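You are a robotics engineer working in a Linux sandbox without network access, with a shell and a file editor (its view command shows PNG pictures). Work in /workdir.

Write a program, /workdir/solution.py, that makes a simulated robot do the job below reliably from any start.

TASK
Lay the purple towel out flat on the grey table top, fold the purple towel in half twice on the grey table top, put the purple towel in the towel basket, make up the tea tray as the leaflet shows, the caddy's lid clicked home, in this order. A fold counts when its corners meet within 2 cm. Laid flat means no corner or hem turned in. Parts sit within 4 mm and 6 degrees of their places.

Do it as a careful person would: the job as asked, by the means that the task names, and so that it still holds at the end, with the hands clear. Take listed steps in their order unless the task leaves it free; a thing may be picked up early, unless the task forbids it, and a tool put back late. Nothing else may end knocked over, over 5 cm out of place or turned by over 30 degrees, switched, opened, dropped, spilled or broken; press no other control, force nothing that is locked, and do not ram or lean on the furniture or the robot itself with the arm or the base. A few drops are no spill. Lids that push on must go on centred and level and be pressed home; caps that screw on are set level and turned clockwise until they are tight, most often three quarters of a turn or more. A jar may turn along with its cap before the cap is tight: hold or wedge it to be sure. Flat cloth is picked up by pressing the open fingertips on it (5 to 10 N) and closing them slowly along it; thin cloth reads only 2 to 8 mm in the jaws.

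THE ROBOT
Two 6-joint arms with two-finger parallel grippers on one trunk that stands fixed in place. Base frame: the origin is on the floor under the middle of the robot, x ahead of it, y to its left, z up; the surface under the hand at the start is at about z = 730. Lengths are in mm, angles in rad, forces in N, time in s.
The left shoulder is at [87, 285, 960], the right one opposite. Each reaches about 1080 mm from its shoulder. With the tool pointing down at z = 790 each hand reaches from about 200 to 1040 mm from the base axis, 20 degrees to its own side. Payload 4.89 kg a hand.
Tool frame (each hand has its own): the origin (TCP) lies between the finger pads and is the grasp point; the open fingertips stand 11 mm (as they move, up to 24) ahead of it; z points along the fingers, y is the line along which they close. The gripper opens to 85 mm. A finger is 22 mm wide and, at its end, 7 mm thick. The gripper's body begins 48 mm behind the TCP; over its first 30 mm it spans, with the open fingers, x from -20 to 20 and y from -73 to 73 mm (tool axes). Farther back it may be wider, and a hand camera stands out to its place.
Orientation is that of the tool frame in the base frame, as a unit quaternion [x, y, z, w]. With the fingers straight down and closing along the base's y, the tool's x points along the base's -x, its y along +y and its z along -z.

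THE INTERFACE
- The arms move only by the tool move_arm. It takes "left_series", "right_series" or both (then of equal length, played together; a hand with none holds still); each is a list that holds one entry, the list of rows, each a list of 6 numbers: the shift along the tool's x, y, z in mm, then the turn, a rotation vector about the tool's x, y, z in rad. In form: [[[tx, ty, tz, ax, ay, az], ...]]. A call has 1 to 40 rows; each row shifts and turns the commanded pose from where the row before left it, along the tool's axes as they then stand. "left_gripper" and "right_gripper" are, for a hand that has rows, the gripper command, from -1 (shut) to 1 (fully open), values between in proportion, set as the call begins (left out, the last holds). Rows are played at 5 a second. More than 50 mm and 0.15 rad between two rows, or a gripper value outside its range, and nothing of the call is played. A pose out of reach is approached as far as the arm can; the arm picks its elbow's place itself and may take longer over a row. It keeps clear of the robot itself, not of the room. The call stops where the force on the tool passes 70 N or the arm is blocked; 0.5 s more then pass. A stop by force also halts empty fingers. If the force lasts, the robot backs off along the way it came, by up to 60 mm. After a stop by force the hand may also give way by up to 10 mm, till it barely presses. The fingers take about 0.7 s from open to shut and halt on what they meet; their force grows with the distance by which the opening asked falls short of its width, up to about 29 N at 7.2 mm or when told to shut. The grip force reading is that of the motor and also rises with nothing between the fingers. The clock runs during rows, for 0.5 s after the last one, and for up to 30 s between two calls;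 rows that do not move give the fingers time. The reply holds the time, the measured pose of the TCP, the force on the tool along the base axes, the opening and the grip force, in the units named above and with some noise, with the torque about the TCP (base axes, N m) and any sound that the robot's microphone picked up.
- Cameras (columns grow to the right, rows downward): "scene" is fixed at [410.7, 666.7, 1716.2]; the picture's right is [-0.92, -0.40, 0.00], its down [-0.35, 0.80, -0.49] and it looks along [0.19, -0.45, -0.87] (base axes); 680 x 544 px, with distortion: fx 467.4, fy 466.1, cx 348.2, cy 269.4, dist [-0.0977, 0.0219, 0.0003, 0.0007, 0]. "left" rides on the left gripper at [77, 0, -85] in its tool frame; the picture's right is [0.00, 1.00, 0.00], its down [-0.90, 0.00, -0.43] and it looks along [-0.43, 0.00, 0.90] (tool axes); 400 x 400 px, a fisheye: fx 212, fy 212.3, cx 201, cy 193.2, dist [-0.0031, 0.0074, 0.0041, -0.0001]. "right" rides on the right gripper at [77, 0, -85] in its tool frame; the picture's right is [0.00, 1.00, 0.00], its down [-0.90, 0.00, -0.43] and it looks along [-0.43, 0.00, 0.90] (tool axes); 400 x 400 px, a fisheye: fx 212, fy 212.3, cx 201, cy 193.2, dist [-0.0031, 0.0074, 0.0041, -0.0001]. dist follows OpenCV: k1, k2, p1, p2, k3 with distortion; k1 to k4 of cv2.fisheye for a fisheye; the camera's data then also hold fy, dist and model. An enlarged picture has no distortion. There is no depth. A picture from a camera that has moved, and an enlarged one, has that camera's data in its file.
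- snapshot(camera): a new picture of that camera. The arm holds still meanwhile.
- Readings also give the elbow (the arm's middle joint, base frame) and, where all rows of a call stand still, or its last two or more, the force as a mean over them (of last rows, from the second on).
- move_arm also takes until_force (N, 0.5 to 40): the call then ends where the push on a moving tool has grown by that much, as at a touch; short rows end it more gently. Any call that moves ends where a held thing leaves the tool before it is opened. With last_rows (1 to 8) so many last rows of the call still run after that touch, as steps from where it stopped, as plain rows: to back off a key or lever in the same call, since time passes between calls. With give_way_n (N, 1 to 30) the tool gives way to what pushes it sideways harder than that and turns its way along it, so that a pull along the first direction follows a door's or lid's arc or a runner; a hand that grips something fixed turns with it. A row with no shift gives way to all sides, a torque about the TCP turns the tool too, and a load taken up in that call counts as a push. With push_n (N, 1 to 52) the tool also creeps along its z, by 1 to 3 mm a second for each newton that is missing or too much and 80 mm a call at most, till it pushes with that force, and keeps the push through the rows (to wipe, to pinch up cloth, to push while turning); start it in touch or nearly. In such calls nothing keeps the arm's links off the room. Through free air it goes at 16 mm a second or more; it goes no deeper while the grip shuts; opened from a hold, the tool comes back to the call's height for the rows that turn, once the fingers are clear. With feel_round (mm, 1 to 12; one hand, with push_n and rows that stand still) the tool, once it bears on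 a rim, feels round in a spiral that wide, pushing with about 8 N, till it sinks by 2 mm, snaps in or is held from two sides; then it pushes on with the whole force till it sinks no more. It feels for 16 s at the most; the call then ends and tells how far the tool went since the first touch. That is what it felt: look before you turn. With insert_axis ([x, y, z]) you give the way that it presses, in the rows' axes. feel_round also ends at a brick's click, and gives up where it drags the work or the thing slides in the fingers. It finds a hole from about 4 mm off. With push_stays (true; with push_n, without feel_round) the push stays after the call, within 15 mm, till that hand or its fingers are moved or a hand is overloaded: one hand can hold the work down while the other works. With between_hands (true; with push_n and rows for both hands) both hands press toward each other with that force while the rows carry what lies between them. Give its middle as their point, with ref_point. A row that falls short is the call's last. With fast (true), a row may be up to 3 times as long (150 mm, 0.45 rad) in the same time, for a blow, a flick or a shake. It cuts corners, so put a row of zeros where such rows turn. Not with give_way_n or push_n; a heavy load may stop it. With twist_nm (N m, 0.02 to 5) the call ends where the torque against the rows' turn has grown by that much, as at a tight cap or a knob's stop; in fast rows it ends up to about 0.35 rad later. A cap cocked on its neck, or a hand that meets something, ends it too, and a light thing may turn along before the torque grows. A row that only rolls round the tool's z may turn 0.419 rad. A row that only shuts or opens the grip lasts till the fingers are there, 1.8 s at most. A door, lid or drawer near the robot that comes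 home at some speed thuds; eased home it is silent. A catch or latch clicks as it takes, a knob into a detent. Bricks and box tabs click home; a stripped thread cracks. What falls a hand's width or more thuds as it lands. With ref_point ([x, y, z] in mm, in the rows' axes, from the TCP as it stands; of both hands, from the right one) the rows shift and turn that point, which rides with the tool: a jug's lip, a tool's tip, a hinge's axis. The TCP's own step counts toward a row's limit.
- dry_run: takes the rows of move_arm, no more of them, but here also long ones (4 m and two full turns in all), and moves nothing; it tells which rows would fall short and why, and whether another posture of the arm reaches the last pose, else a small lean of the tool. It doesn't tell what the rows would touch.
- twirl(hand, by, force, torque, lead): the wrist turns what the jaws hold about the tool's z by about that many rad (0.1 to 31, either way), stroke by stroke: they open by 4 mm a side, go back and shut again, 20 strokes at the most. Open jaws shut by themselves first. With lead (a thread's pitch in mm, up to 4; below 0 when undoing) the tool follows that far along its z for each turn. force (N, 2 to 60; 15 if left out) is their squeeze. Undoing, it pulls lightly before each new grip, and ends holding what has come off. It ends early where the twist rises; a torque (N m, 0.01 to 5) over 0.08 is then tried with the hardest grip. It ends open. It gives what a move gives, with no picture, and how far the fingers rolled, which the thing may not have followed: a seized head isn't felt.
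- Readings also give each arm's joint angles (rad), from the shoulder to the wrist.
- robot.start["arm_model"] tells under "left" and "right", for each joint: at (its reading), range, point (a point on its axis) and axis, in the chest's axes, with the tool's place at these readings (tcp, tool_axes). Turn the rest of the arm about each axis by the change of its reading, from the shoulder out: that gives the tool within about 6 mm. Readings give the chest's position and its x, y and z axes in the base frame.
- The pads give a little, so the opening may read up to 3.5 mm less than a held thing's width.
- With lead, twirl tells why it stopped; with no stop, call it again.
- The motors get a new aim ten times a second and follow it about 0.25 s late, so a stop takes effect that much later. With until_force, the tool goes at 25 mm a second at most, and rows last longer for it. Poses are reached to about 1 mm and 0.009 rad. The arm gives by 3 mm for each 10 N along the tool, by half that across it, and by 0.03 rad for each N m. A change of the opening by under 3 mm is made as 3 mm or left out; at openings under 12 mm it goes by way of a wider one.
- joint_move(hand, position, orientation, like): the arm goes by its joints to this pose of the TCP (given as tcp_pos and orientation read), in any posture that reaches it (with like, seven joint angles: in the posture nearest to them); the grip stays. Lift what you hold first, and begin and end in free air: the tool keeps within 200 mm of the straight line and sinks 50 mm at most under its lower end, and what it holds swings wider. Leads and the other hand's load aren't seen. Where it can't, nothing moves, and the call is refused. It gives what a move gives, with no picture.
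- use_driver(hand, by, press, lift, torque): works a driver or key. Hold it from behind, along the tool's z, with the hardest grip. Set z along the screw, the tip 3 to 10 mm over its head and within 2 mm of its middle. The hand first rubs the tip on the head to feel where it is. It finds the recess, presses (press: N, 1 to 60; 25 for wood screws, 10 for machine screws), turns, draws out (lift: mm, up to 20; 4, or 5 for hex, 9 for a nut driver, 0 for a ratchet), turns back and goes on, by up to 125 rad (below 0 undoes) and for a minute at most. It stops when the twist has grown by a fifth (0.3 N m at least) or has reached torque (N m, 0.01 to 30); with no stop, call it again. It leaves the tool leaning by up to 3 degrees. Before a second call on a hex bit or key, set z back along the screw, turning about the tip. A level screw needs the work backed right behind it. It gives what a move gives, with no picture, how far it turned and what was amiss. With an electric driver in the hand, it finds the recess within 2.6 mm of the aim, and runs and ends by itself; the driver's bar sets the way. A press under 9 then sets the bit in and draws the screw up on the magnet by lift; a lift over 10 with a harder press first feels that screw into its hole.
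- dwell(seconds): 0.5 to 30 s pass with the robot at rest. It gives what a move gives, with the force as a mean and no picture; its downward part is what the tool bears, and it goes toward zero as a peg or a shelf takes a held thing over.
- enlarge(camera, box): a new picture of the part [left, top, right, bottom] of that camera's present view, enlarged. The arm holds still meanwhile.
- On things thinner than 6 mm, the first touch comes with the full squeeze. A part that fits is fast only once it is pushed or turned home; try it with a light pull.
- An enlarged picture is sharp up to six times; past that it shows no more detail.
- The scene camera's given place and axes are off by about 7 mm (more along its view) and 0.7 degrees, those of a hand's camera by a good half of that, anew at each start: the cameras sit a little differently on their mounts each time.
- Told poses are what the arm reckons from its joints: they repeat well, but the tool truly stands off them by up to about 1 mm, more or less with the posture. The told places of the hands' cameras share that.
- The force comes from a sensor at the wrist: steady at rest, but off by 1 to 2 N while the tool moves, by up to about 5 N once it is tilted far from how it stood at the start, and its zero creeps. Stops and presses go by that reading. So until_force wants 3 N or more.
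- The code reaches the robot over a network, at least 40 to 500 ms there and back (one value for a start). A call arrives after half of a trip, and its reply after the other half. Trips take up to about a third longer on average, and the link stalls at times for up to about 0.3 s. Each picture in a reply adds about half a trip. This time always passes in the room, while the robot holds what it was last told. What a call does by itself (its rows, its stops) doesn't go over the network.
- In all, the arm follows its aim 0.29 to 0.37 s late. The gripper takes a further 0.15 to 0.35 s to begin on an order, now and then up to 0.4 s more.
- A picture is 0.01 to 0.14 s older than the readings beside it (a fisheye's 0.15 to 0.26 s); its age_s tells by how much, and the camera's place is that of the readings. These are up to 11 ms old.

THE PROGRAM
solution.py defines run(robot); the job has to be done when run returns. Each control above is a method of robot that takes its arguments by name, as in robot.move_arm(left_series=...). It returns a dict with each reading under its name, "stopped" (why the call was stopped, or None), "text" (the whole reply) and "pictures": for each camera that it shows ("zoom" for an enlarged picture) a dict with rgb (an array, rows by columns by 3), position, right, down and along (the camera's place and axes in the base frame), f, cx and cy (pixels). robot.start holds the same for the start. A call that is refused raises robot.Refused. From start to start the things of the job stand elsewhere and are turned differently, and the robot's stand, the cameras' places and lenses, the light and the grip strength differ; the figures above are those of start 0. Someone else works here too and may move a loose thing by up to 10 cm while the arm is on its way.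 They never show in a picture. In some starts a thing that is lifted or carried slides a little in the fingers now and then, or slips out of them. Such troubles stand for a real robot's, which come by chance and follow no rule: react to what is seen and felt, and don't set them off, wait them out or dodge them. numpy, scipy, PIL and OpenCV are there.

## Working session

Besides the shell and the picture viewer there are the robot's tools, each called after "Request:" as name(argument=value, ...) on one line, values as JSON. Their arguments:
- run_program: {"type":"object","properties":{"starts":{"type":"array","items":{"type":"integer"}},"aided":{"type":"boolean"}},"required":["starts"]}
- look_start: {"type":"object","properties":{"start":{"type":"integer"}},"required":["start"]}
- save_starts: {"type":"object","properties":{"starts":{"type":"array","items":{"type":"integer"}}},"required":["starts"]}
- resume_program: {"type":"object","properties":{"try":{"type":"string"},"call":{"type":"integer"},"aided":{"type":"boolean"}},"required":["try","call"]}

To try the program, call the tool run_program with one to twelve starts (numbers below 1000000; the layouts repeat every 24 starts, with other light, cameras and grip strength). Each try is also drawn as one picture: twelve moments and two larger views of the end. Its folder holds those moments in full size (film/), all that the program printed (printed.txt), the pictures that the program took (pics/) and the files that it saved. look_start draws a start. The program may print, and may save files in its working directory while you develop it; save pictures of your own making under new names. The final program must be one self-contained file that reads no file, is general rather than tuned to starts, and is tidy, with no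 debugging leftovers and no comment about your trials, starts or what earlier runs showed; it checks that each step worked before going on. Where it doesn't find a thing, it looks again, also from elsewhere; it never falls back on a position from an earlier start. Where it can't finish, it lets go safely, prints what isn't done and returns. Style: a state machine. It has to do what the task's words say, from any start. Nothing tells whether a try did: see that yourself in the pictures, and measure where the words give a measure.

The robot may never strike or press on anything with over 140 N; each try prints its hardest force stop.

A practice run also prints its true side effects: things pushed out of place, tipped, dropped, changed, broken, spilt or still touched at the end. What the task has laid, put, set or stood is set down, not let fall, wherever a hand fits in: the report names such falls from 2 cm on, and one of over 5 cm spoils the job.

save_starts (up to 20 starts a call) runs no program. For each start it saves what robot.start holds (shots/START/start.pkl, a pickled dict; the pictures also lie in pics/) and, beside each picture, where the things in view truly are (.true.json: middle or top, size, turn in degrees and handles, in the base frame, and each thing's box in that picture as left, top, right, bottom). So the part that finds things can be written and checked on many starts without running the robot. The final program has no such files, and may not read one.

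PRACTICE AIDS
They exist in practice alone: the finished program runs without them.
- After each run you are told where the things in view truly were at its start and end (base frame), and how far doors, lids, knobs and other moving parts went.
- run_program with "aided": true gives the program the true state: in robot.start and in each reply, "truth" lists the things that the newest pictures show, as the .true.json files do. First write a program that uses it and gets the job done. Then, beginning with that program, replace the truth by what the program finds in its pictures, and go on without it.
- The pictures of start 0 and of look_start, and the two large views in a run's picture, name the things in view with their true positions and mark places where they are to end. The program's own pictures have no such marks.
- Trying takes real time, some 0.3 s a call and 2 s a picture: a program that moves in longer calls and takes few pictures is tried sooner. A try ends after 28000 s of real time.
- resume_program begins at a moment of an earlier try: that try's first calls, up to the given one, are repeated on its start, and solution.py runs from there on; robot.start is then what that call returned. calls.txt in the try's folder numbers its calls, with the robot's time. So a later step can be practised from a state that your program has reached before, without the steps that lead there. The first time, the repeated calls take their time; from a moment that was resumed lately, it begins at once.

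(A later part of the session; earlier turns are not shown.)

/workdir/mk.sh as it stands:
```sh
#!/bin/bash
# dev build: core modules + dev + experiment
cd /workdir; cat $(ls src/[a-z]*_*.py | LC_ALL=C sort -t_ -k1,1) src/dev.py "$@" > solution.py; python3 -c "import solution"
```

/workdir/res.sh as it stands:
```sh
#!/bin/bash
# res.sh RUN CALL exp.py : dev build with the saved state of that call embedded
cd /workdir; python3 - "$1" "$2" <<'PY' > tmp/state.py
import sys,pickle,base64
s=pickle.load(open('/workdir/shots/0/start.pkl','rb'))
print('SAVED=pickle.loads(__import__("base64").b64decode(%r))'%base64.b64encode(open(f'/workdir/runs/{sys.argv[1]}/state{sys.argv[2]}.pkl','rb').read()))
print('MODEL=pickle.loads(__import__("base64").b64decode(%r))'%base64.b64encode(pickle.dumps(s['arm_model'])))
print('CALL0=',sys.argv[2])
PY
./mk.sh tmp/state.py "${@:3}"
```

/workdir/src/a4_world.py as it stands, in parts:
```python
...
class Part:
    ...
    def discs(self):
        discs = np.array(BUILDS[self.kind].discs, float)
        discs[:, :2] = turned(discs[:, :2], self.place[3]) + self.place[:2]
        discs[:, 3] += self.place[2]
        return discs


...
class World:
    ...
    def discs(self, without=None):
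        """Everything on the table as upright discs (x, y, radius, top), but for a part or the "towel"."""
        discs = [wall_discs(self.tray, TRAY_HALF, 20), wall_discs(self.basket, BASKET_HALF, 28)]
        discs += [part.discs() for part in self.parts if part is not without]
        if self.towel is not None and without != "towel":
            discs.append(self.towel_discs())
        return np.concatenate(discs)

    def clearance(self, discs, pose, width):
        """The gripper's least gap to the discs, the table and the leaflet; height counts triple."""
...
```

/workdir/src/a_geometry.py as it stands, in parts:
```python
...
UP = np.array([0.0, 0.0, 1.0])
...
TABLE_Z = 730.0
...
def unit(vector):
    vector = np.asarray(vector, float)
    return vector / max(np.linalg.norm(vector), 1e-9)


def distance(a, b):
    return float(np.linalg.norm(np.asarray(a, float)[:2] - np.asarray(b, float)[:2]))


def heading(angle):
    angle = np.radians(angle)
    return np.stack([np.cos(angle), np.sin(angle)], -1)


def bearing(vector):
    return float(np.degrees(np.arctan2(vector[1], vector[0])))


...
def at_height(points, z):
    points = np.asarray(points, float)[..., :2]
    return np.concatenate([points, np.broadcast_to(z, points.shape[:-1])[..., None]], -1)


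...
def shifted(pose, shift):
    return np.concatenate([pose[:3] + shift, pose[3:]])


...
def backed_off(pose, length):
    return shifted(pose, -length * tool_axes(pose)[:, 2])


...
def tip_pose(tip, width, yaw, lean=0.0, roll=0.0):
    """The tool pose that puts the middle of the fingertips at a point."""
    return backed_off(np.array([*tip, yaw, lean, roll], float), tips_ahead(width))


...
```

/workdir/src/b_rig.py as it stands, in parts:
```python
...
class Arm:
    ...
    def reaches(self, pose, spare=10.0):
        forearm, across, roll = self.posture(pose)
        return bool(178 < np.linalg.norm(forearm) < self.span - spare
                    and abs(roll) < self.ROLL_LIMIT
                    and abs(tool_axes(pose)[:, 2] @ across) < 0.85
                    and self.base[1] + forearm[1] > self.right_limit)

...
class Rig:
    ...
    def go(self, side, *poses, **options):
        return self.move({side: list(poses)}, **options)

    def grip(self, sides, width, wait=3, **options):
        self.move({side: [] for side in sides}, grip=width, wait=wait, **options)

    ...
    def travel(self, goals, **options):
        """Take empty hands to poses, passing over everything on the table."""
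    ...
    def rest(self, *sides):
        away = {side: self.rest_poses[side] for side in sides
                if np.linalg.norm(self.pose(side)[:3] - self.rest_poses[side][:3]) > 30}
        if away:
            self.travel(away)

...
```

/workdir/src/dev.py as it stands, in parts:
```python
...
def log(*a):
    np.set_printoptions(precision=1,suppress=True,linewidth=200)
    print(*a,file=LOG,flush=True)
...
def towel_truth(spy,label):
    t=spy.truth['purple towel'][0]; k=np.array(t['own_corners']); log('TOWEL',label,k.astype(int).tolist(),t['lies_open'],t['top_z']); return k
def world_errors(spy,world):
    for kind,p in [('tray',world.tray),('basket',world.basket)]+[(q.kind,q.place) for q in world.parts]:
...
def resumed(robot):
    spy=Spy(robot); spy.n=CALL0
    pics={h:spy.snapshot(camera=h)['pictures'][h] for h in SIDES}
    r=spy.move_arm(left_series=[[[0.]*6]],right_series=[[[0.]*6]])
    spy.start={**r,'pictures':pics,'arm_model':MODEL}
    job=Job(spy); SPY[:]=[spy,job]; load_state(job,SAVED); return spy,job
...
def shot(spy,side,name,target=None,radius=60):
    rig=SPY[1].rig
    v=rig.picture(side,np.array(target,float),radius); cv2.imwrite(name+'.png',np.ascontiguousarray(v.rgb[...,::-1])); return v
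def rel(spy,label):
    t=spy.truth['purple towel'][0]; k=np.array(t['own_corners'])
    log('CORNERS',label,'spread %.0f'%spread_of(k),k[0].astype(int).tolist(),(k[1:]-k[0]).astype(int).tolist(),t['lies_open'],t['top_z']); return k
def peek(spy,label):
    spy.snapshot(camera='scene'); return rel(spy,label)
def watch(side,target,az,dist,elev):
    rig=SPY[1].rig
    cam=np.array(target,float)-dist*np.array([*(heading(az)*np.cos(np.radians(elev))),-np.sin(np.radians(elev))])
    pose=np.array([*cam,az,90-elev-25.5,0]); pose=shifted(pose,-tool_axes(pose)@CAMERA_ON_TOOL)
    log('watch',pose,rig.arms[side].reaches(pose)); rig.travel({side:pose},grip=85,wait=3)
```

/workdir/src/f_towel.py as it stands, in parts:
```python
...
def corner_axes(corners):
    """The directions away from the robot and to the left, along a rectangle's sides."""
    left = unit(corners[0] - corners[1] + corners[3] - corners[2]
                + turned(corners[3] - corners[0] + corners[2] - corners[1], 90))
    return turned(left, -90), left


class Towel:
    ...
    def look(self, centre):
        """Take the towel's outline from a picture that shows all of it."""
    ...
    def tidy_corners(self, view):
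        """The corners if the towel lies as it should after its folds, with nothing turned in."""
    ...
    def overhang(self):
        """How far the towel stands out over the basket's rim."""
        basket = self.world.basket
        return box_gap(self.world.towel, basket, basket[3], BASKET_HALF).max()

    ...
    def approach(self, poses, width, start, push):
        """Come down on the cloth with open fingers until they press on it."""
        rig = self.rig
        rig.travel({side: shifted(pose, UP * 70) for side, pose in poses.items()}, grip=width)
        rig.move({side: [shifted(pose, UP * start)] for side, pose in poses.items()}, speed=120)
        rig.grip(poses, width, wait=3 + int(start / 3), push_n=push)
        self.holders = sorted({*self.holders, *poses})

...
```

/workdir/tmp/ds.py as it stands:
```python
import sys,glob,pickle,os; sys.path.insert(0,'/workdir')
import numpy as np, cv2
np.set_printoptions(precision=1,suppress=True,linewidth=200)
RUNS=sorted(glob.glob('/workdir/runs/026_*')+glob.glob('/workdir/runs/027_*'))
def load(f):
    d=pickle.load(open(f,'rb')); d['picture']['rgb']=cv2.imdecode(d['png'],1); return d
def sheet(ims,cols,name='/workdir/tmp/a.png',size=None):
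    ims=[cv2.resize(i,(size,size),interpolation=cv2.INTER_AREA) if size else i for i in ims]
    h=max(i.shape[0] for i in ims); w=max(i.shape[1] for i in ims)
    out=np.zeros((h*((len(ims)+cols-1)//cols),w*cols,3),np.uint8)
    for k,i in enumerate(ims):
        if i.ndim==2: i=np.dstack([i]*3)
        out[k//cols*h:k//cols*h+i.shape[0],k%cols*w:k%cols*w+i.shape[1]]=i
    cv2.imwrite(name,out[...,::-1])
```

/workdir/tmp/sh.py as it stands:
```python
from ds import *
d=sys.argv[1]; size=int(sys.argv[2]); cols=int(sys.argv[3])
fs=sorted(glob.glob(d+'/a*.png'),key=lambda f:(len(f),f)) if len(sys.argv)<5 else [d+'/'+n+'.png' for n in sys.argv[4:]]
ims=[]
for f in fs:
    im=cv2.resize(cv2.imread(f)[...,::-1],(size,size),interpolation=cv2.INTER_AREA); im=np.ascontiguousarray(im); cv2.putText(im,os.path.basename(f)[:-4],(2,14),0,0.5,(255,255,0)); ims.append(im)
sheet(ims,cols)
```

```bash
cd /workdir; cut -c1-300 runs/043_start49/log.txt | tail -n +5 | grep -v enlarge; python3 tmp/sh.py runs/043_start49 375 4
```

```text
   #244 534.0 l [368.6, 518.8, 1021.2, 0.0, -0.2, 0.1] F[-0.4, 0.4, -0.1] w85.2 g0.1 j-42   
438 -180 ["0/45: 10: the arm would meet the robot's body", "0/52: 4: the arm would meet the robot's body;", "0/58: 4: the arm would meet the robot's body;", "15/45: 5: the arm would meet the robot's body;", "15/52: 4: the arm would meet the robot's body;", "15/58: 4: the arm would meet the robot's b
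438 -50 ["0/45: 10: the arm would meet the robot's body", "0/52: 9: the arm would meet the robot's body;", "0/58: 8: the arm would meet the robot's body;", "15/45: 10: the arm would meet the robot's body", "15/52: 9: the arm would meet the robot's body;", "15/58: 8: the arm would meet the robot's bo
438 110 ['0/45:ok', "0/52: 10: the arm would meet the robot's body", "0/58: 9: the arm would meet the robot's body;", "15/45: 10: the arm would meet the robot's body", "15/52: 9: the arm would meet the robot's body;", "15/58: 8: the arm would meet the robot's body;", "30/45: 10: the arm would meet t
488 -180 ['0/45:ok', "0/52: 9: the arm would meet the robot's body;", "0/58: 4: the arm would meet the robot's body;", '15/45:ok', "15/52: 5: the arm would meet the robot's body;", "15/58: 4: the arm would meet the robot's body;", '30/45:ok', "30/52: 5: the arm would meet the robot's body;", "30/58:
488 -50 ['0/45:ok', "0/52: 10: the arm would meet the robot's body", "0/58: 8: the arm would meet the robot's body;", '15/45:ok', "15/52: 9: the arm would meet the robot's body;", "15/58: 8: the arm would meet the robot's body;", '30/45:ok', '30/52:ok', '30/58:ok']
488 110 ['0/45:ok', "0/52: 10: the arm would meet the robot's body", "0/58: 9: the arm would meet the robot's body;", '15/45:ok', '15/52:ok', "15/58: 9: the arm would meet the robot's body;", '30/45:ok', '30/52:ok', '30/58:ok']
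538 -180 ['0/45:ok', '0/52:ok', '0/58:ok', '15/45:ok', '15/52:ok', '15/58:ok', '30/45:ok', '30/52:ok', '30/58:ok']
538 -50 ['0/45:ok', '0/52:ok', '0/58:ok', '15/45:ok', '15/52:ok', '15/58:ok', '30/45:ok', '30/52:ok', '30/58:ok']
538 110 ['0/45:ok', '0/52:ok', '0/58:ok', '15/45:ok', '15/52:ok', '15/58:ok', '30/45:ok', '30/52:ok', '30/58:ok']
{'stopped': None, 'text': 'every row is in reach', 'every row is in reach': '', 'truth': [{'name': 'purple towel', 'centre': [596.0, 122.0, 742.0], 'corners': [[685.0, 187.0, 733.0], [519.0, 204.0, 742.0], [514.0, 45.0, 747.0], [673.0, 45.0, 739.0]], 'top_z': 761.0, 'own_corners': [[525.0, 196.0, 73
   #245 553.6 r [599.0, 122.6, 781.9, -47.5, -0.1, -0.0] F[-0.1, 0.1, 0.5] w85.2 g0.0 j83   
   #246 555.8 r [598.3, 122.9, 755.8, -47.4, -0.0, 0.1] F[-0.5, -0.7, 3.0] w85.2 g0.7 j83 {'until_force': 4} stopped in row 1 (right hand): the force on the tool changed by as much as was asked; the  
   #247 560.8 r [547.0, -24.5, 753.0, 15.1, -0.1, 0.1] F[1.3, 2.6, 6.7] w86.8 g2.4 j12 {'push_n': 6}  
   #248 562.1 r [546.7, -25.5, 810.2, 15.2, -0.0, -0.2] F[-0.1, 0.1, -0.2] w85.2 g0.2 j12  stopped in row 2 (right hand): the held thing left the tool; the commanded pose is now the 
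Traceback (most recent call last):
  File "solution.py", line 2017, in run
    rig.go(S,shifted(rig.pose(S),UP*60)); peek(spy,'slid'); log('wanted',corner)
    ~~~~~~^^^^^^^^^^^^^^^^^^^^^^^^^^^^^^
  File "solution.py", line 743, in go
    return self.move({side: list(poses)}, **options)
           ~~~~~~~~~^^^^^^^^^^^^^^^^^^^^^^^^^^^^^^^^
  File "solution.py", line 727, in move
    raise Trouble(stopped)
<run_path>.Trouble: stopped in row 2 (right hand): the held thing left the tool; the commanded pose is now the measured one

real 65.31357169151306Traceback (most recent call last):
  File "/workdir/tmp/sh.py", line 7, in <module>
    sheet(ims,cols)
    ~~~~~^^^^^^^^^^
  File "/workdir/tmp/ds.py", line 9, in sheet
    h=max(i.shape[0] for i in ims); w=max(i.shape[1] for i in ims)
ValueError: max() iterable argument is empty
```

```bash
cd /workdir; cat > exp/s3.py <<'E'
V=dict(width=66,inset=42,thick=17,maxtilt=0.45,push=8,slide=True,land=35,watch=True)
def run(robot):
    import traceback
    spy,job=resumed(robot); rig,T,w=job.rig,job.towel,job.world; k=job.corners; S='right'; log(V)
    def sh(n,c,r):
        if V['watch']: shot(spy,'left',n,c,r)
    try:
        az=10
        rig.rest('left')
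        mid=k.mean(0); half=distance(k[0],mid); rel(spy,'pad') if 'purple towel' in spy.truth else 0
        goal=T.zone+[-10,-70]; h=heading(az); corner=goal-h*half
        pose=tip_pose(at_height(mid,735.),74,bearing(mid-k[0]))
        rig.travel({S:shifted(pose,UP*35)},grip=74)
        rig.go(S,pose,until_force=4)
        here=rig.pose(S)
        rig.go(S,np.array([*goal,here[2],az,0,0]),speed=50,push_n=6,wait=1)
        rig.go(S,shifted(rig.pose(S),UP*60),grip=85); peek(spy,'slid'); log('wanted',corner)
        c=at_height(corner+h*30,750.)
        if V['watch']: watch('left',c,-80,280,15)
        W=V['width']
        def pose(o):
            tilt=np.arcsin(min(V['maxtilt'],V['thick']/(o+7)))
            middle=corner+h*(V['inset']-max(o,8)/2)
            return tip_pose(at_height(middle,TABLE_Z+(o/2+7)*np.sin(tilt)),o,az-90,0,np.degrees(tilt))
        T.approach({S:pose(W)},W,4,V['push']); sh('a1',c,70)
        O=W*np.array([1,0.72,0.5,0.3,0])
        for i,(a,b) in enumerate(zip(O,O[1:])):
            step=(pose(b)-pose(a))*[1,1,0,1,1,1]
            rig.go(S,rig.pose(S)+step,speed=np.linalg.norm(step[:2])*1.7,grip=b,wait=1,push_n=V['push']); sh(f'a{2+i}',c,70)
        rel(spy,'gripped')
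        def P(point,z,tilt,A=az,width=12): return tip_pose(at_height(point,float(z)),width,A-90,0,tilt)
        g=corner+h*V['inset']; L=V['land']
        rig.go(S,*[P(g+h*f,738+z,t) for f,z,t in ((3,20,27),(10,60,L),(30,130,L),(40,240,L))],speed=100,wait=3)
        sh('a6',at_height(g+h*60,880.),170); peek(spy,'hanging')
        A=w.basket[3]+45; end=w.basket[:2]-heading(A)*(113-V['inset']+5)
        path=[P(end+heading(A)*f,z,L,A) for f,z in ((160,982),(160,900),(125,850),(80,805),(40,772),(0,752))]
        log([rig.arms[S].reaches(p) for p in path],[round(w.clearance(w.discs(without='towel'),p,30)) for p in path])
        rig.go(S,path[0],speed=130,wait=3)
        c=at_height(w.basket[:2],800.)
        if V['watch']: watch('left',c,-65,520,25)
        for i,p in enumerate(path[1:]):
            rig.go(S,p,speed=80,wait=1)
            if i!=1: sh(f'a{7+i}',c,160)
        peek(spy,'landed')
        rig.grip([S],30); p=backed_off(rig.pose(S),55); rig.go(S,p,shifted(p,UP*60),speed=60); sh('a12',c,160)
        rig.rest('left'); v=T.look(w.basket[:2]); cv2.imwrite('a13.png',np.ascontiguousarray(v.rgb[...,::-1])); rel(spy,'FINAL'); log(T.tidy_corners(v),T.overhang())
    except Exception: log(traceback.format_exc())
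    log('real',time.time()-spy.t0)
E
./res.sh 034_start49 240 exp/s3.py
```

```text
(no output)
```

Request:
resume_program(try="034_start49", call=240, aided=true)

```text
start 49: the program ran to its end; ended at 607 s after 43 calls; force stops 0; side effects: none; picture: runs/044_start49/film.png
truly, at the start (base frame, mm): purple towel middle [680.0, -80.0, 749.0], its own corners [[588.0, -34.0, 733.0], [633.0, -139.0, 733.0], [658.0, -202.0, 738.0], [801.0, 30.0, 738.0]], 34% lying open; grey table top top [858.0, -80.0, 730.0], turned -90.0 degrees; chaki basket top [764.0, -460.0, 734.0], turned -91.0 degrees; lacquer tea tray middle [635.0, 355.0, 740.0], turned -172.0 degrees; clay teapot middle [926.0, 285.0, 762.0], turned 130.0 degrees; tea strainer middle [738.0, 75.0, 749.0], turned -173.0 degrees; clay teapot lid middle [863.0, 0.0, 744.0], turned 35.0 degrees; copper caddy middle [607.0, -211.0, 762.0], turned 167.0 degrees; inner caddy lid middle [725.0, -278.0, 739.0], turned -132.0 degrees; celadon cup middle [649.0, 92.0, 758.0], turned -55.0 degrees; celadon cup middle [551.0, -82.0, 758.0], turned 67.0 degrees; wrapped sweet middle [816.0, -175.0, 738.0], turned -12.0 degrees; outer caddy lid middle [561.0, -444.0, 745.0], turned -115.0 degrees; towel basket middle [764.0, -460.0, 744.0], turned -91.0 degrees
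truly, at the end (base frame, mm): purple towel middle [764.0, -459.0, 747.0], its own corners [[691.0, -516.0, 737.0], [685.0, -534.0, 759.0], [679.0, -532.0, 743.0], [680.0, -514.0, 742.0]], 26% lying open; grey table top top [858.0, -80.0, 730.0], turned -90.0 degrees; chaki basket top [764.0, -460.0, 734.0], turned -91.0 degrees; lacquer tea tray middle [635.0, 355.0, 740.0], turned -172.0 degrees; clay teapot middle [926.0, 285.0, 762.0], turned 130.0 degrees; tea strainer middle [809.0, 517.0, 749.0], turned -113.0 degrees; clay teapot lid middle [686.0, 535.0, 745.0], turned 75.0 degrees; copper caddy middle [909.0, 476.0, 762.0], turned -70.0 degrees; inner caddy lid middle [725.0, -278.0, 739.0], turned -132.0 degrees; celadon cup middle [829.0, 396.0, 758.0], turned -30.0 degrees; celadon cup middle [546.0, -305.0, 758.0], turned 47.0 degrees; wrapped sweet middle [568.0, 516.0, 738.0], turned -13.0 degrees; outer caddy lid middle [561.0, -444.0, 745.0], turned -115.0 degrees; towel basket middle [764.0, -460.0, 744.0], turned -91.0 degrees
```

```bash
cd /workdir; cut -c1-200 runs/044_start49/log.txt | tail -n +5 | grep -v enlarge; python3 tmp/sh.py runs/044_start49 375 4
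```

```text
{'width': 66, 'inset': 42, 'thick': 17, 'maxtilt': 0.45, 'push': 8, 'slide': True, 'land': 35, 'watch': True}
   #244 534.0 l [368.3, 519.5, 1021.3, 0.5, 0.0, 0.2] F[-0.2, 0.0, -0.6] w85.2 g0.1 j-42   
CORNERS pad spread 15 [525, 196, 733] [[-1, -2, 27], [-6, 8, 9], [9, 7, 4]] 0.27 761.0
   #245 538.8 r [598.8, 121.7, 784.8, -47.6, 0.1, 0.0] F[-0.1, 0.0, 0.2] w74.4 g0.0 j83   
   #246 541.0 r [597.7, 123.5, 759.9, -47.1, 0.2, 0.1] F[-0.3, -0.4, 2.3] w74.4 g0.3 j82 {'until_force': 4} stopped in row 1 (right hand): the force on the tool changed by as much as was asked; the  
   #247 545.8 r [669.8, -43.0, 757.3, 10.1, -0.3, 0.5] F[-1.1, 2.5, 5.7] w75.2 g1.9 j11 {'push_n': 6}  
   #248 547.7 r [669.1, -43.7, 814.5, 10.1, -0.2, 0.1] F[-0.5, -0.2, -0.7] w85.2 g0.1 j11   
   #249 snapshot {'camera': 'scene'}
CORNERS slid spread 14 [567, -57, 733] [[0, -3, 26], [-11, -1, 8], [-2, 10, 4]] 0.27 760.0
wanted [558.  -63.8]
watch [560.5  94.9 825.8 -80.   49.5   0. ] True
   #250 553.4 l [560.6, 94.9, 826.5, -79.8, 49.6, -0.1] F[-1.9, 2.0, -2.0] w85.2 g0.1 j-73   
   #251 557.6 r [563.4, -62.9, 825.7, -80.1, -0.2, 13.6] F[0.6, -1.1, 0.8] w66.0 g0.0 j104   
   #252 559.1 r [562.5, -62.6, 758.8, -80.1, 0.1, 13.3] F[-0.1, -0.7, 1.4] w66.0 g0.6 j104   
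   #253 560.7 r [563.7, -63.0, 755.6, -80.1, 0.0, 13.2] F[-1.6, -0.5, 4.2] w66.4 g1.1 j104 {'push_n': 8}  
   #255 562.6 r [569.2, -61.7, 759.0, -80.1, 0.0, 17.5] F[-4.7, -0.9, 8.3] w48.4 g2.3 j104 {'push_n': 8}  
   #257 564.5 r [573.0, -61.2, 760.1, -80.0, 0.1, 24.7] F[-4.9, -3.1, 8.4] w32.4 g1.2 j104 {'push_n': 8}  
   #259 566.4 r [578.6, -59.8, 758.6, -80.0, 0.2, 26.8] F[-1.8, -2.1, 5.4] w18.0 g0.9 j104 {'push_n': 8}  
   #261 569.0 r [584.3, -59.1, 760.0, -80.0, -0.1, 26.9] F[-2.3, -1.6, 8.5] w8.4 g17.1 j103 {'push_n': 8}  
CORNERS gripped spread 15 [591, -53, 737] [[-8, -5, 28], [-5, 0, 10], [-6, 10, 7]] 0.26 765.0
   #263 573.5 r [626.6, -51.2, 994.7, -79.9, 0.1, 34.5] F[0.1, -1.5, 0.0] w7.6 g15.9 j102   
   #265 snapshot {'camera': 'scene'}
CORNERS hanging spread 16 [637, -45, 972] [[-13, -5, 27], [-6, 0, 10], [-7, 10, 7]] 0.12 999.0
[True, True, True, True, True, True] [99, 99, 99, 99, 49, 13]
   #266 578.7 r [811.7, -414.3, 1002.1, -46.6, 0.4, 34.9] F[1.2, -1.2, -0.4] w7.2 g13.8 j32   
watch [ 609.8 -138.8 1003.2  -65.    39.5    0. ] True
   #267 582.1 l [608.4, -139.2, 1002.8, -65.5, 39.4, 0.1] F[-2.3, 1.6, -2.2] w85.2 g0.0 j-30   
   #268 584.4 r [811.8, -414.6, 920.2, -46.3, 0.0, 35.1] F[0.7, -1.7, 0.4] w7.2 g14.0 j32   
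   #270 586.5 r [786.1, -438.1, 868.7, -46.6, -0.3, 35.0] F[1.4, -2.0, 0.6] w7.2 g14.4 j29   
   #271 588.3 r [754.7, -470.2, 824.9, -46.1, 0.2, 34.9] F[0.9, -1.6, 0.9] w7.2 g14.1 j24   
   #273 590.5 r [724.2, -496.9, 790.7, -46.2, -0.1, 35.4] F[1.3, -1.1, 0.5] w6.8 g13.5 j19   
   #275 592.4 r [696.9, -525.4, 772.6, -46.5, 0.0, 34.7] F[1.2, -0.7, 1.4] w7.2 g14.0 j15   
   #277 snapshot {'camera': 'scene'}
CORNERS landed spread 15 [691, -516, 740] [[2, -8, 36], [6, -1, 20], [0, 7, 17]] 0.26 776.0
   #278 595.0 r [696.9, -524.9, 772.2, -46.5, 0.1, 34.6] F[0.8, -1.4, 1.0] w30.0 g0.0 j15   
   #279 597.8 r [673.6, -546.6, 877.3, -46.5, 0.1, 34.6] F[1.5, -1.7, 0.2] w30.0 g0.0 j11   
   #281 602.5 l [367.3, 518.2, 1019.3, 0.1, 0.1, -0.1] F[-0.5, 0.5, -0.7] w85.2 g0.0 j-42   
   #282 606.3 r [830.6, -464.2, 1068.6, -0.0, -4.9, 0.2] F[-0.4, 0.1, -0.2] w85.2 g0.0 j-13   
CORNERS FINAL spread 21 [691, -516, 737] [[-6, -18, 22], [-12, -16, 6], [-11, 2, 5]] 0.26 766.0
  * tidy? 2 [[690.0, -376.0], [676.0, -536.0], [840.0, -545.0], [848.0, -382.0]] [160.6 163.9 163.4 158.9] [-0.4 -5.7 -3.1 -3.8] 1.0 0.2
[[ 689.7 -376.3]
 [ 675.9 -536.4]
 [ 839.6 -544.9]
 [ 848.5 -381.8]] -19.184497840906673
real 240.12500667572021
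```

View /workdir/tmp/a.png

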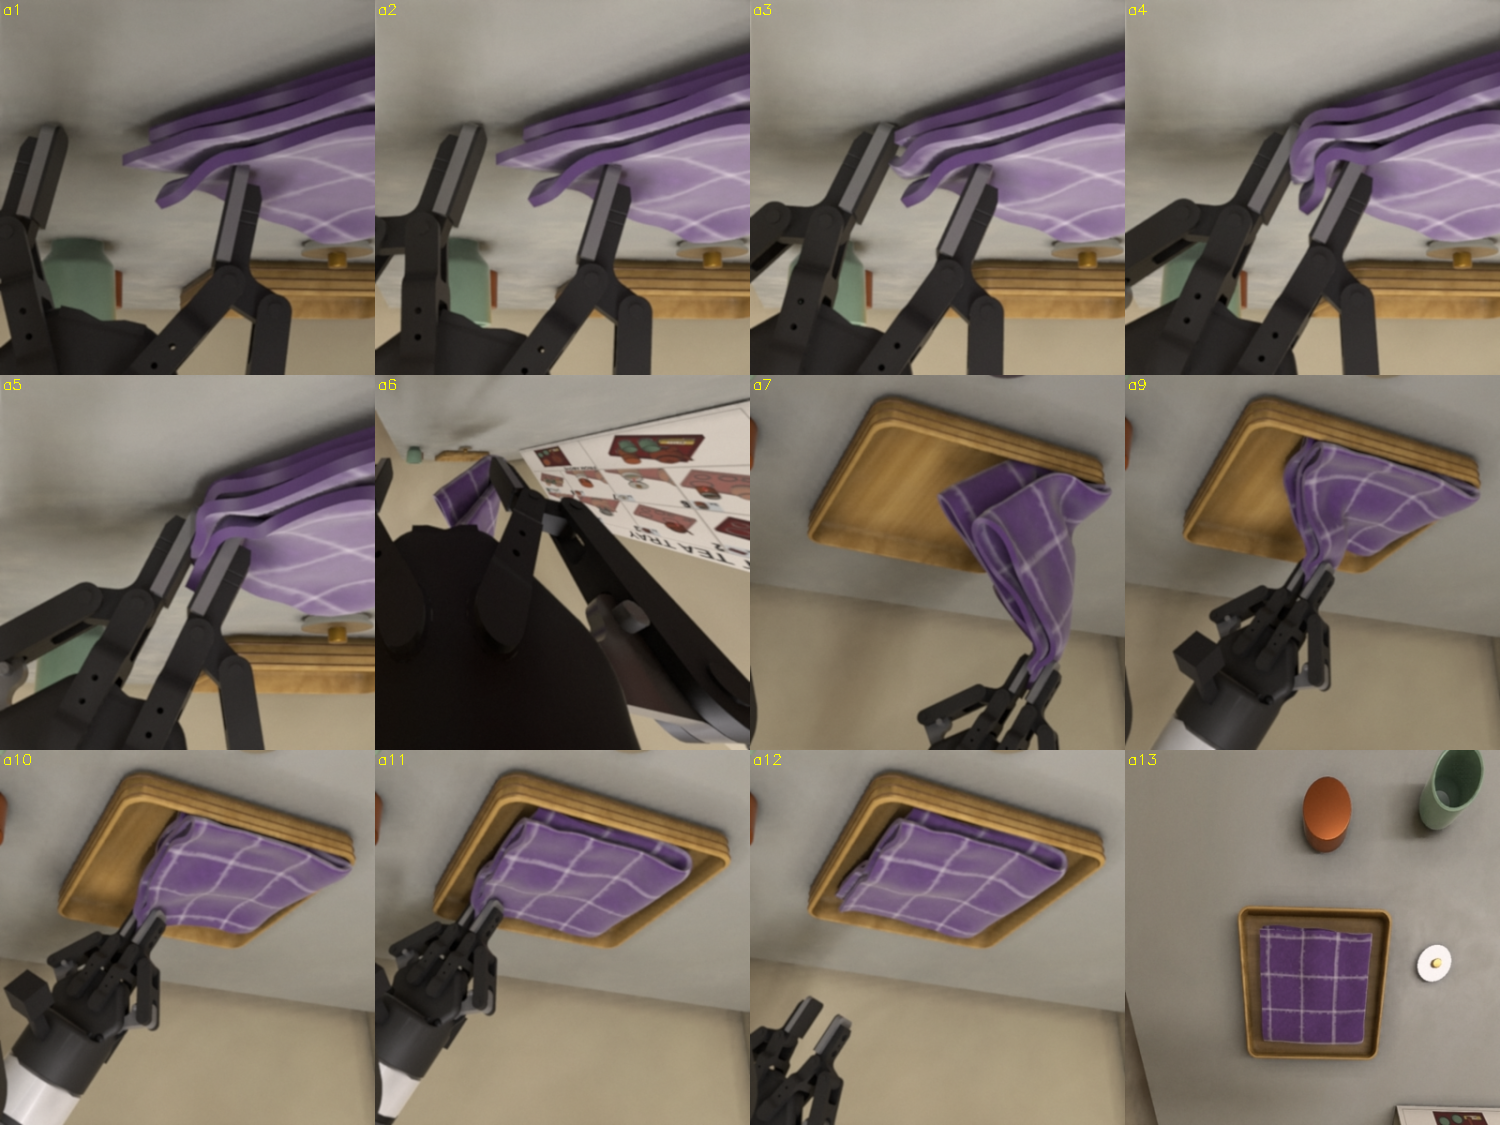

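```bash
cd /workdir; python3 - <<'E'
p='exp/s3.py'; s=open(p).read()
s=s.replace("V=dict(width=66,inset=42,thick=17,maxtilt=0.45,push=8,slide=True,land=35,watch=True)","V=dict(width=72,inset=50,thick=11,maxtilt=0.35,push=9,slide=True,land=15,watch=True)")
s=s.replace("        if V['watch']: shot(spy,'left',n,c,r)","        if V['watch'] and n in('a1','a3','a4','a5'): shot(spy,'left',n,c,r)")
s=s.replace("        if V['watch']: watch('left',c,-65,520,25)\n","")
s=s.replace("""        for i,p in enumerate(path[1:]):
            rig.go(S,p,speed=80,wait=1)
            if i!=1: sh(f'a{7+i}',c,160)
""","        rig.go(S,*path[1:],speed=80,wait=1)\n")
s=s.replace("((3,20,27),","((3,20,20),").replace("rig.rest('left'); v=T","v=T")
open(p,'w').write(s)
E
./res.sh 034_start49 240 exp/s3.py
```

```text
(no output)
```

Request:
resume_program(try="034_start49", call=240, aided=true)

```text
start 49: the program ran to its end; ended at 594 s after 30 calls; force stops 0; side effects: none; picture: runs/045_start49/film.png
truly, at the start (base frame, mm): purple towel middle [680.0, -80.0, 749.0], its own corners [[588.0, -34.0, 733.0], [633.0, -139.0, 733.0], [658.0, -202.0, 738.0], [801.0, 30.0, 738.0]], 34% lying open; grey table top top [858.0, -80.0, 730.0], turned -90.0 degrees; chaki basket top [764.0, -460.0, 734.0], turned -91.0 degrees; lacquer tea tray middle [635.0, 355.0, 740.0], turned -172.0 degrees; clay teapot middle [926.0, 285.0, 762.0], turned 130.0 degrees; tea strainer middle [738.0, 75.0, 749.0], turned -173.0 degrees; clay teapot lid middle [863.0, 0.0, 744.0], turned 35.0 degrees; copper caddy middle [607.0, -211.0, 762.0], turned 167.0 degrees; inner caddy lid middle [725.0, -278.0, 739.0], turned -132.0 degrees; celadon cup middle [649.0, 92.0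, 758.0], turned -55.0 degrees; celadon cup middle [551.0, -82.0, 758.0], turned 67.0 degrees; wrapped sweet middle [816.0, -175.0, 738.0], turned -12.0 degrees; outer caddy lid middle [561.0, -444.0, 745.0], turned -115.0 degrees; towel basket middle [764.0, -460.0, 744.0], turned -91.0 degrees
truly, at the end (base frame, mm): purple towel middle [761.0, -463.0, 746.0], its own corners [[688.0, -533.0, 737.0], [685.0, -536.0, 762.0], [676.0, -535.0, 746.0], [676.0, -520.0, 739.0]], 26% lying open; grey table top top [858.0, -80.0, 730.0], turned -90.0 degrees; chaki basket top [764.0, -460.0, 734.0], turned -91.0 degrees; lacquer tea tray middle [635.0, 355.0, 740.0], turned -172.0 degrees; clay teapot middle [926.0, 285.0, 762.0], turned 130.0 degrees; tea strainer middle [809.0, 517.0, 749.0], turned -113.0 degrees; clay teapot lid middle [686.0, 535.0, 745.0], turned 75.0 degrees; copper caddy middle [909.0, 476.0, 762.0], turned -70.0 degrees; inner caddy lid middle [725.0, -278.0, 739.0], turned -132.0 degrees; celadon cup middle [829.0, 396.0, 758.0], turned -30.0 degrees; celadon cup middle [546.0, -305.0, 758.0], turned 47.0 degrees; wrapped sweet middle [568.0, 516.0, 738.0], turned -13.0 degrees; outer caddy lid middle [561.0, -444.0, 745.0], turned -115.0 degrees; towel basket middle [764.0, -460.0, 744.0], turned -91.0 degrees
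```

```bash
cd /workdir; cut -c1-200 runs/045_start49/log.txt | tail -n +14 | grep -v enlarge; python3 tmp/sh.py runs/045_start49 300 5
```

```text
wanted [558.  -63.8]
watch [560.5  94.9 825.8 -80.   49.5   0. ] True
   #250 552.8 l [560.7, 93.7, 826.4, -80.1, 49.6, -0.2] F[-1.7, 1.6, -2.2] w85.2 g0.0 j-73   
   #251 557.1 r [569.2, -61.8, 820.6, -80.1, -0.2, 7.8] F[0.6, -0.4, 1.1] w72.4 g0.0 j103   
   #252 558.5 r [570.8, -61.5, 754.9, -80.0, -0.0, 8.2] F[-0.1, -0.9, 2.1] w72.4 g1.0 j103   
   #253 560.1 r [571.2, -61.4, 751.7, -80.0, 0.0, 8.7] F[-0.2, -0.7, 4.9] w72.8 g1.2 j103 {'push_n': 9}  
   #255 562.7 r [578.1, -60.3, 756.2, -80.1, 0.0, 11.2] F[-3.5, -0.7, 11.1] w52.4 g3.3 j103 {'push_n': 9}  
   #256 564.9 r [583.8, -59.3, 758.3, -80.0, -0.0, 15.4] F[-1.7, -1.4, 9.3] w34.8 g0.9 j103 {'push_n': 9}  
   #258 567.5 r [588.3, -58.5, 759.1, -80.0, -0.1, 21.1] F[-1.3, -1.9, 7.6] w21.6 g1.1 j103 {'push_n': 9}  
   #260 570.1 r [594.4, -57.6, 760.7, -80.0, -0.1, 21.1] F[-0.5, -2.4, 9.4] w10.0 g23.6 j103 {'push_n': 9}  
CORNERS gripped spread 17 [598, -53, 738] [[-7, -6, 37], [-5, 0, 15], [-4, 11, 5]] 0.25 775.0
   #262 574.8 r [641.8, -47.8, 997.2, -79.9, 0.1, 14.8] F[-0.2, -1.0, -0.8] w9.2 g22.1 j102   
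   #263 snapshot {'camera': 'scene'}
CORNERS hanging spread 16 [644, -44, 974] [[-4, -5, 37], [-4, 0, 15], [-4, 11, 5]] 0.11 1011.0
[True, True, True, True, True, True] [99, 99, 99, 99, 53, 25]
   #264 579.8 r [823.0, -404.1, 1005.9, -46.7, -0.1, 14.8] F[0.0, -0.4, -0.4] w9.2 g21.8 j35   
   #265 585.0 r [708.1, -515.2, 774.8, -46.2, 0.3, 15.1] F[1.1, 0.1, 1.1] w9.2 g21.5 j21   
   #266 snapshot {'camera': 'scene'}
CORNERS landed spread 14 [708, -511, 752] [[-3, -5, 37], [-4, -2, 16], [-10, 7, 5]] 0.25 789.0
   #267 587.1 r [708.1, -515.2, 774.7, -46.2, 0.2, 15.1] F[0.8, -0.3, -0.2] w30.0 g0.1 j21   
   #268 589.9 r [697.5, -525.0, 887.4, -46.2, 0.3, 15.1] F[-0.2, -1.0, -0.5] w30.0 g0.1 j20   
   #269 593.7 r [830.1, -463.0, 1067.9, 0.1, -5.0, 0.1] F[0.0, 0.4, -0.5] w84.8 g0.0 j-13   
CORNERS FINAL spread 18 [688, -533, 737] [[-3, -3, 25], [-12, -2, 9], [-12, 13, 2]] 0.26 764.0
  * tidy? 2 [[689.0, -377.0], [673.0, -539.0], [835.0, -549.0], [847.0, -389.0]] [162.7 163.  161.2 157.8] [-1.2 -4.8 -3.2 -3.5] 1.0 0.2
[[ 689.5 -377. ]
 [ 672.6 -538.8]
 [ 835.2 -549.4]
 [ 846.8 -388.5]] -19.130693283822353
real 158.0804088115692
```

View /workdir/tmp/a.png

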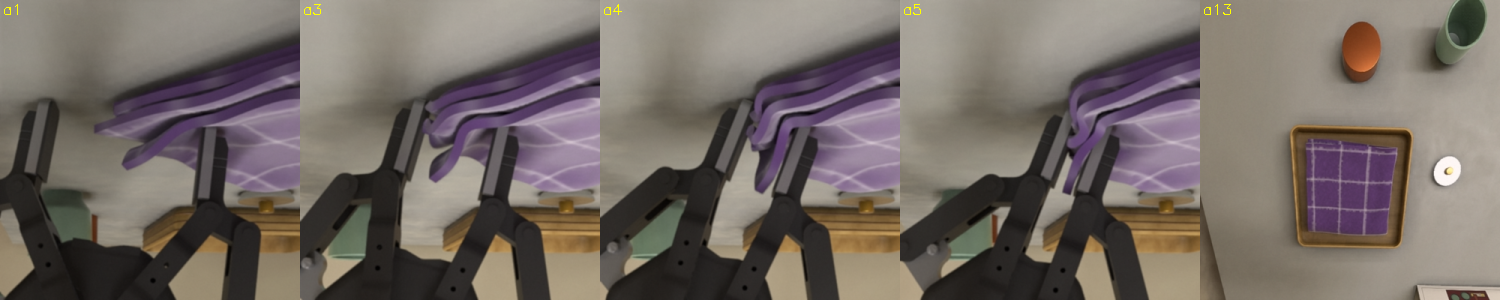

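```bash
cd /workdir; python3 - <<'E'
p='exp/s3.py'; s=open(p).read()
s=s.replace("V=dict(width=72,inset=50,thick=11,maxtilt=0.35,push=9,slide=True,land=15,watch=True)","V=dict(width=68,inset=50,thick=12,maxtilt=0.52,push=17,slide=True,land=25,watch=True)")
s=s.replace("((3,20,20),","((3,20,30),")
open(p,'w').write(s)
p='src/dev.py'; s=open(p).read()
s=s.replace("t['lies_open'],t['top_z']); return k\ndef peek","t['lies_open'],t['top_z'],'mid',t['centre']); return k\ndef peek")
open(p,'w').write(s)
E
./res.sh 034_start49 240 exp/s3.py
```

```text
(no output)
```

Request:
resume_program(try="034_start49", call=240, aided=true)

```text
start 49: the program ran to its end; ended at 594 s after 30 calls; force stops 0; side effects: none; picture: runs/046_start49/film.png
truly, at the start (base frame, mm): purple towel middle [680.0, -80.0, 749.0], its own corners [[588.0, -34.0, 733.0], [633.0, -139.0, 733.0], [658.0, -202.0, 738.0], [801.0, 30.0, 738.0]], 34% lying open; grey table top top [858.0, -80.0, 730.0], turned -90.0 degrees; chaki basket top [764.0, -460.0, 734.0], turned -91.0 degrees; lacquer tea tray middle [635.0, 355.0, 740.0], turned -172.0 degrees; clay teapot middle [926.0, 285.0, 762.0], turned 130.0 degrees; tea strainer middle [738.0, 75.0, 749.0], turned -173.0 degrees; clay teapot lid middle [863.0, 0.0, 744.0], turned 35.0 degrees; copper caddy middle [607.0, -211.0, 762.0], turned 167.0 degrees; inner caddy lid middle [725.0, -278.0, 739.0], turned -132.0 degrees; celadon cup middle [649.0, 92.0, 758.0], turned -55.0 degrees; celadon cup middle [551.0, -82.0, 758.0], turned 67.0 degrees; wrapped sweet middle [816.0, -175.0, 738.0], turned -12.0 degrees; outer caddy lid middle [561.0, -444.0, 745.0], turned -115.0 degrees; towel basket middle [764.0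, -460.0, 744.0], turned -91.0 degrees
truly, at the end (base frame, mm): purple towel middle [762.0, -465.0, 747.0], its own corners [[688.0, -525.0, 737.0], [683.0, -536.0, 760.0], [676.0, -536.0, 746.0], [677.0, -521.0, 739.0]], 26% lying open; grey table top top [858.0, -80.0, 730.0], turned -90.0 degrees; chaki basket top [764.0, -460.0, 734.0], turned -91.0 degrees; lacquer tea tray middle [635.0, 355.0, 740.0], turned -172.0 degrees; clay teapot middle [926.0, 285.0, 762.0], turned 130.0 degrees; tea strainer middle [809.0, 517.0, 749.0], turned -113.0 degrees; clay teapot lid middle [686.0, 535.0, 745.0], turned 75.0 degrees; copper caddy middle [909.0, 476.0, 762.0], turned -70.0 degrees; inner caddy lid middle [725.0, -278.0, 739.0], turned -132.0 degrees; celadon cup middle [829.0, 396.0, 758.0], turned -30.0 degrees; celadon cup middle [546.0, -305.0, 758.0], turned 47.0 degrees; wrapped sweet middle [568.0, 516.0, 738.0], turned -13.0 degrees; outer caddy lid middle [561.0, -444.0, 745.0], turned -115.0 degrees; towel basket middle [764.0, -460.0, 744.0], turned -91.0 degrees
```

```bash
cd /workdir; cut -c1-200 runs/046_start49/log.txt | tail -n +13 | grep -v enlarge; python3 tmp/sh.py runs/046_start49 375 4 a1 a3 a4 a5
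```

```text
CORNERS slid spread 16 [566, -58, 733] [[0, -3, 26], [-11, -1, 8], [-1, 11, 4]] 0.27 760.0 mid [668.0, -42.0, 742.0]
wanted [558.  -63.8]
watch [560.5  94.9 825.8 -80.   49.5   0. ] True
   #250 553.4 l [561.1, 94.7, 826.3, -80.0, 49.8, 0.3] F[-1.8, 1.8, -2.0] w85.2 g0.1 j-73   
   #251 557.7 r [570.8, -61.9, 823.0, -80.0, 0.3, 8.9] F[0.0, -0.8, 0.5] w68.4 g0.1 j103   
   #252 559.1 r [572.0, -60.5, 756.4, -80.1, -0.2, 9.3] F[0.0, -0.9, 1.7] w68.4 g0.6 j103   
   #253 560.7 r [572.8, -60.5, 752.2, -80.0, -0.1, 9.0] F[-2.5, -1.9, 13.9] w70.4 g4.8 j103 {'push_n': 17}  
   #255 563.3 r [580.4, -59.0, 755.9, -80.0, -0.0, 12.7] F[-3.5, -2.8, 15.4] w50.0 g3.7 j103 {'push_n': 17}  
   #256 564.9 r [583.4, -58.5, 758.5, -80.2, -0.2, 17.1] F[-7.9, -1.7, 18.0] w31.6 g3.2 j103 {'push_n': 17}  
   #258 566.8 r [586.5, -58.3, 758.1, -80.2, -0.3, 26.2] F[-4.9, -1.3, 15.1] w19.2 g2.8 j103 {'push_n': 17}  
   #260 569.4 r [591.6, -57.0, 756.8, -80.2, -0.3, 32.1] F[-2.8, -2.8, 13.7] w10.4 g22.5 j103 {'push_n': 17}  
CORNERS gripped spread 20 [600, -52, 735] [[-15, -6, 36], [-9, -1, 15], [-5, 11, 4]] 0.25 771.0 mid [666.0, -42.0, 742.0]
   #262 574.1 r [640.1, -48.9, 993.1, -79.6, -0.0, 24.3] F[0.5, -1.0, -0.6] w9.6 g20.6 j102   
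   #263 snapshot {'camera': 'scene'}
CORNERS hanging spread 17 [646, -44, 970] [[-11, -5, 38], [-7, 0, 16], [-5, 11, 5]] 0.11 1008.0 mid [653.0, -44.0, 900.0]
[True, True, True, True, True, True] [99, 99, 99, 99, 54, 21]
   #264 579.0 r [819.9, -406.9, 1004.2, -46.8, -0.1, 24.9] F[0.4, -0.8, -0.1] w9.6 g20.1 j33   
   #265 584.2 r [705.5, -518.3, 774.6, -46.0, 0.1, 25.2] F[1.4, -0.8, 0.9] w9.2 g19.7 j18   
   #266 snapshot {'camera': 'scene'}
CORNERS landed spread 15 [708, -511, 752] [[-8, -9, 37], [-7, -3, 16], [-10, 6, 4]] 0.25 789.0 mid [763.0, -464.0, 748.0]
   #267 586.4 r [705.5, -518.3, 774.4, -46.0, 0.1, 25.2] F[0.9, -1.1, 0.5] w30.4 g0.0 j18   
   #268 589.2 r [688.2, -533.6, 884.1, -46.0, 0.2, 25.2] F[0.9, -1.1, -0.4] w30.4 g0.0 j16   
   #269 593.2 r [831.2, -463.5, 1067.9, -0.1, -5.4, -0.0] F[-0.3, 0.3, -0.5] w85.2 g0.0 j-13   
CORNERS FINAL spread 16 [688, -525, 737] [[-5, -11, 23], [-12, -11, 9], [-11, 4, 2]] 0.26 765.0 mid [762.0, -465.0, 747.0]
  * tidy? 2 [[690.0, -380.0], [674.0, -540.0], [836.0, -551.0], [848.0, -390.0]] [160.4 162.4 162.1 158.5] [-0.6 -4.4 -2.8 -4.3] 1.01 0.2
[[ 690.  -380. ]
 [ 673.8 -539.6]
 [ 835.8 -551.3]
 [ 848.1 -389.7]] -18.072938914581286
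real 160.08240628242493
```

View /workdir/tmp/a.png

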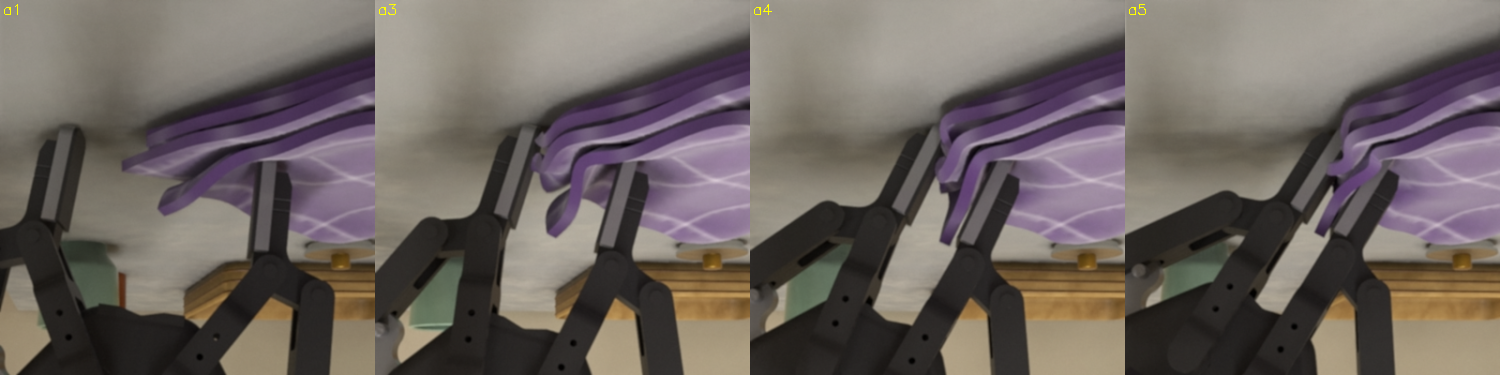

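```bash
cd /workdir; cat > exp/s4.py <<'E'
def run(robot):
    import traceback
    spy,job=resumed(robot); rig,T,w=job.rig,job.towel,job.world; k=job.corners; S='right'
    try:
        away,left=corner_axes(k); rig.rest('left'); peek(spy,'pad')
        out=unit(left-away); yaw=bearing(out)-90
        a,b=[tip_pose(at_height(k[0]-out*d,746.),0,yaw) for d in (52,14)]
        rig.travel({S:shifted(a,UP*25)},grip=0); rig.go(S,a,b,shifted(b,UP*30),speed=60); peek(spy,'wiped 746')
        b=tip_pose(at_height(k[0]-out*16,740.),0,yaw)
        rig.go(S,shifted(b,UP*30)); rig.go(S,b,until_force=8); peek(spy,'pressing'); rig.go(S,shifted(b,UP*40),speed=60); peek(spy,'pressed')
        a,b=[tip_pose(at_height(k[0]-out*d,741.),0,yaw) for d in (40,0)]
        rig.go(S,shifted(a,UP*35),a,b,shifted(b,UP*30),speed=60); peek(spy,'wiped 741')
        c=at_height(k[0]-left*40,745.); watch('right',c,10,190,12); shot(spy,'right','a1',c,70)
    except Exception: log(traceback.format_exc())
    log('real',time.time()-spy.t0)
E
./res.sh 034_start49 240 exp/s4.py
```

```text
(no output)
```

Request:
resume_program(try="034_start49", call=240, aided=true)

```text
start 49: the program ran to its end; ended at 556 s after 17 calls; force stops 0; side effects: none; picture: runs/047_start49/film.png
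truly, at the start (base frame, mm): purple towel middle [680.0, -80.0, 749.0], its own corners [[588.0, -34.0, 733.0], [633.0, -139.0, 733.0], [658.0, -202.0, 738.0], [801.0, 30.0, 738.0]], 34% lying open; grey table top top [858.0, -80.0, 730.0], turned -90.0 degrees; chaki basket top [764.0, -460.0, 734.0], turned -91.0 degrees; lacquer tea tray middle [635.0, 355.0, 740.0], turned -172.0 degrees; clay teapot middle [926.0, 285.0, 762.0], turned 130.0 degrees; tea strainer middle [738.0, 75.0, 749.0], turned -173.0 degrees; clay teapot lid middle [863.0, 0.0, 744.0], turned 35.0 degrees; copper caddy middle [607.0, -211.0, 762.0], turned 167.0 degrees; inner caddy lid middle [725.0, -278.0, 739.0], turned -132.0 degrees; celadon cup middle [649.0, 92.0, 758.0], turned -55.0 degrees; celadon cup middle [551.0, -82.0, 758.0], turned 67.0 degrees; wrapped sweet middle [816.0, -175.0, 738.0], turned -12.0 degrees; outer caddy lid middle [561.0, -444.0, 745.0], turned -115.0 degrees; towel basket middle [764.0, -460.0, 744.0], turned -91.0 degrees
truly, at the end (base frame, mm): purple towel middle [546.0, 176.0, 742.0], its own corners [[475.0, 250.0, 733.0], [472.0, 250.0, 761.0], [476.0, 261.0, 739.0], [490.0, 257.0, 737.0]], 26% lying open; grey table top top [858.0, -80.0, 730.0], turned -90.0 degrees; chaki basket top [764.0, -460.0, 734.0], turned -91.0 degrees; lacquer tea tray middle [635.0, 355.0, 740.0], turned -172.0 degrees; clay teapot middle [926.0, 285.0, 762.0], turned 130.0 degrees; tea strainer middle [809.0, 517.0, 749.0], turned -113.0 degrees; clay teapot lid middle [686.0, 535.0, 745.0], turned 75.0 degrees; copper caddy middle [909.0, 476.0, 762.0], turned -70.0 degrees; inner caddy lid middle [725.0, -278.0, 739.0], turned -132.0 degrees; celadon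 cup middle [829.0, 396.0, 758.0], turned -30.0 degrees; celadon cup middle [546.0, -305.0, 758.0], turned 47.0 degrees; wrapped sweet middle [568.0, 516.0, 738.0], turned -13.0 degrees; outer caddy lid middle [561.0, -444.0, 745.0], turned -115.0 degrees
```

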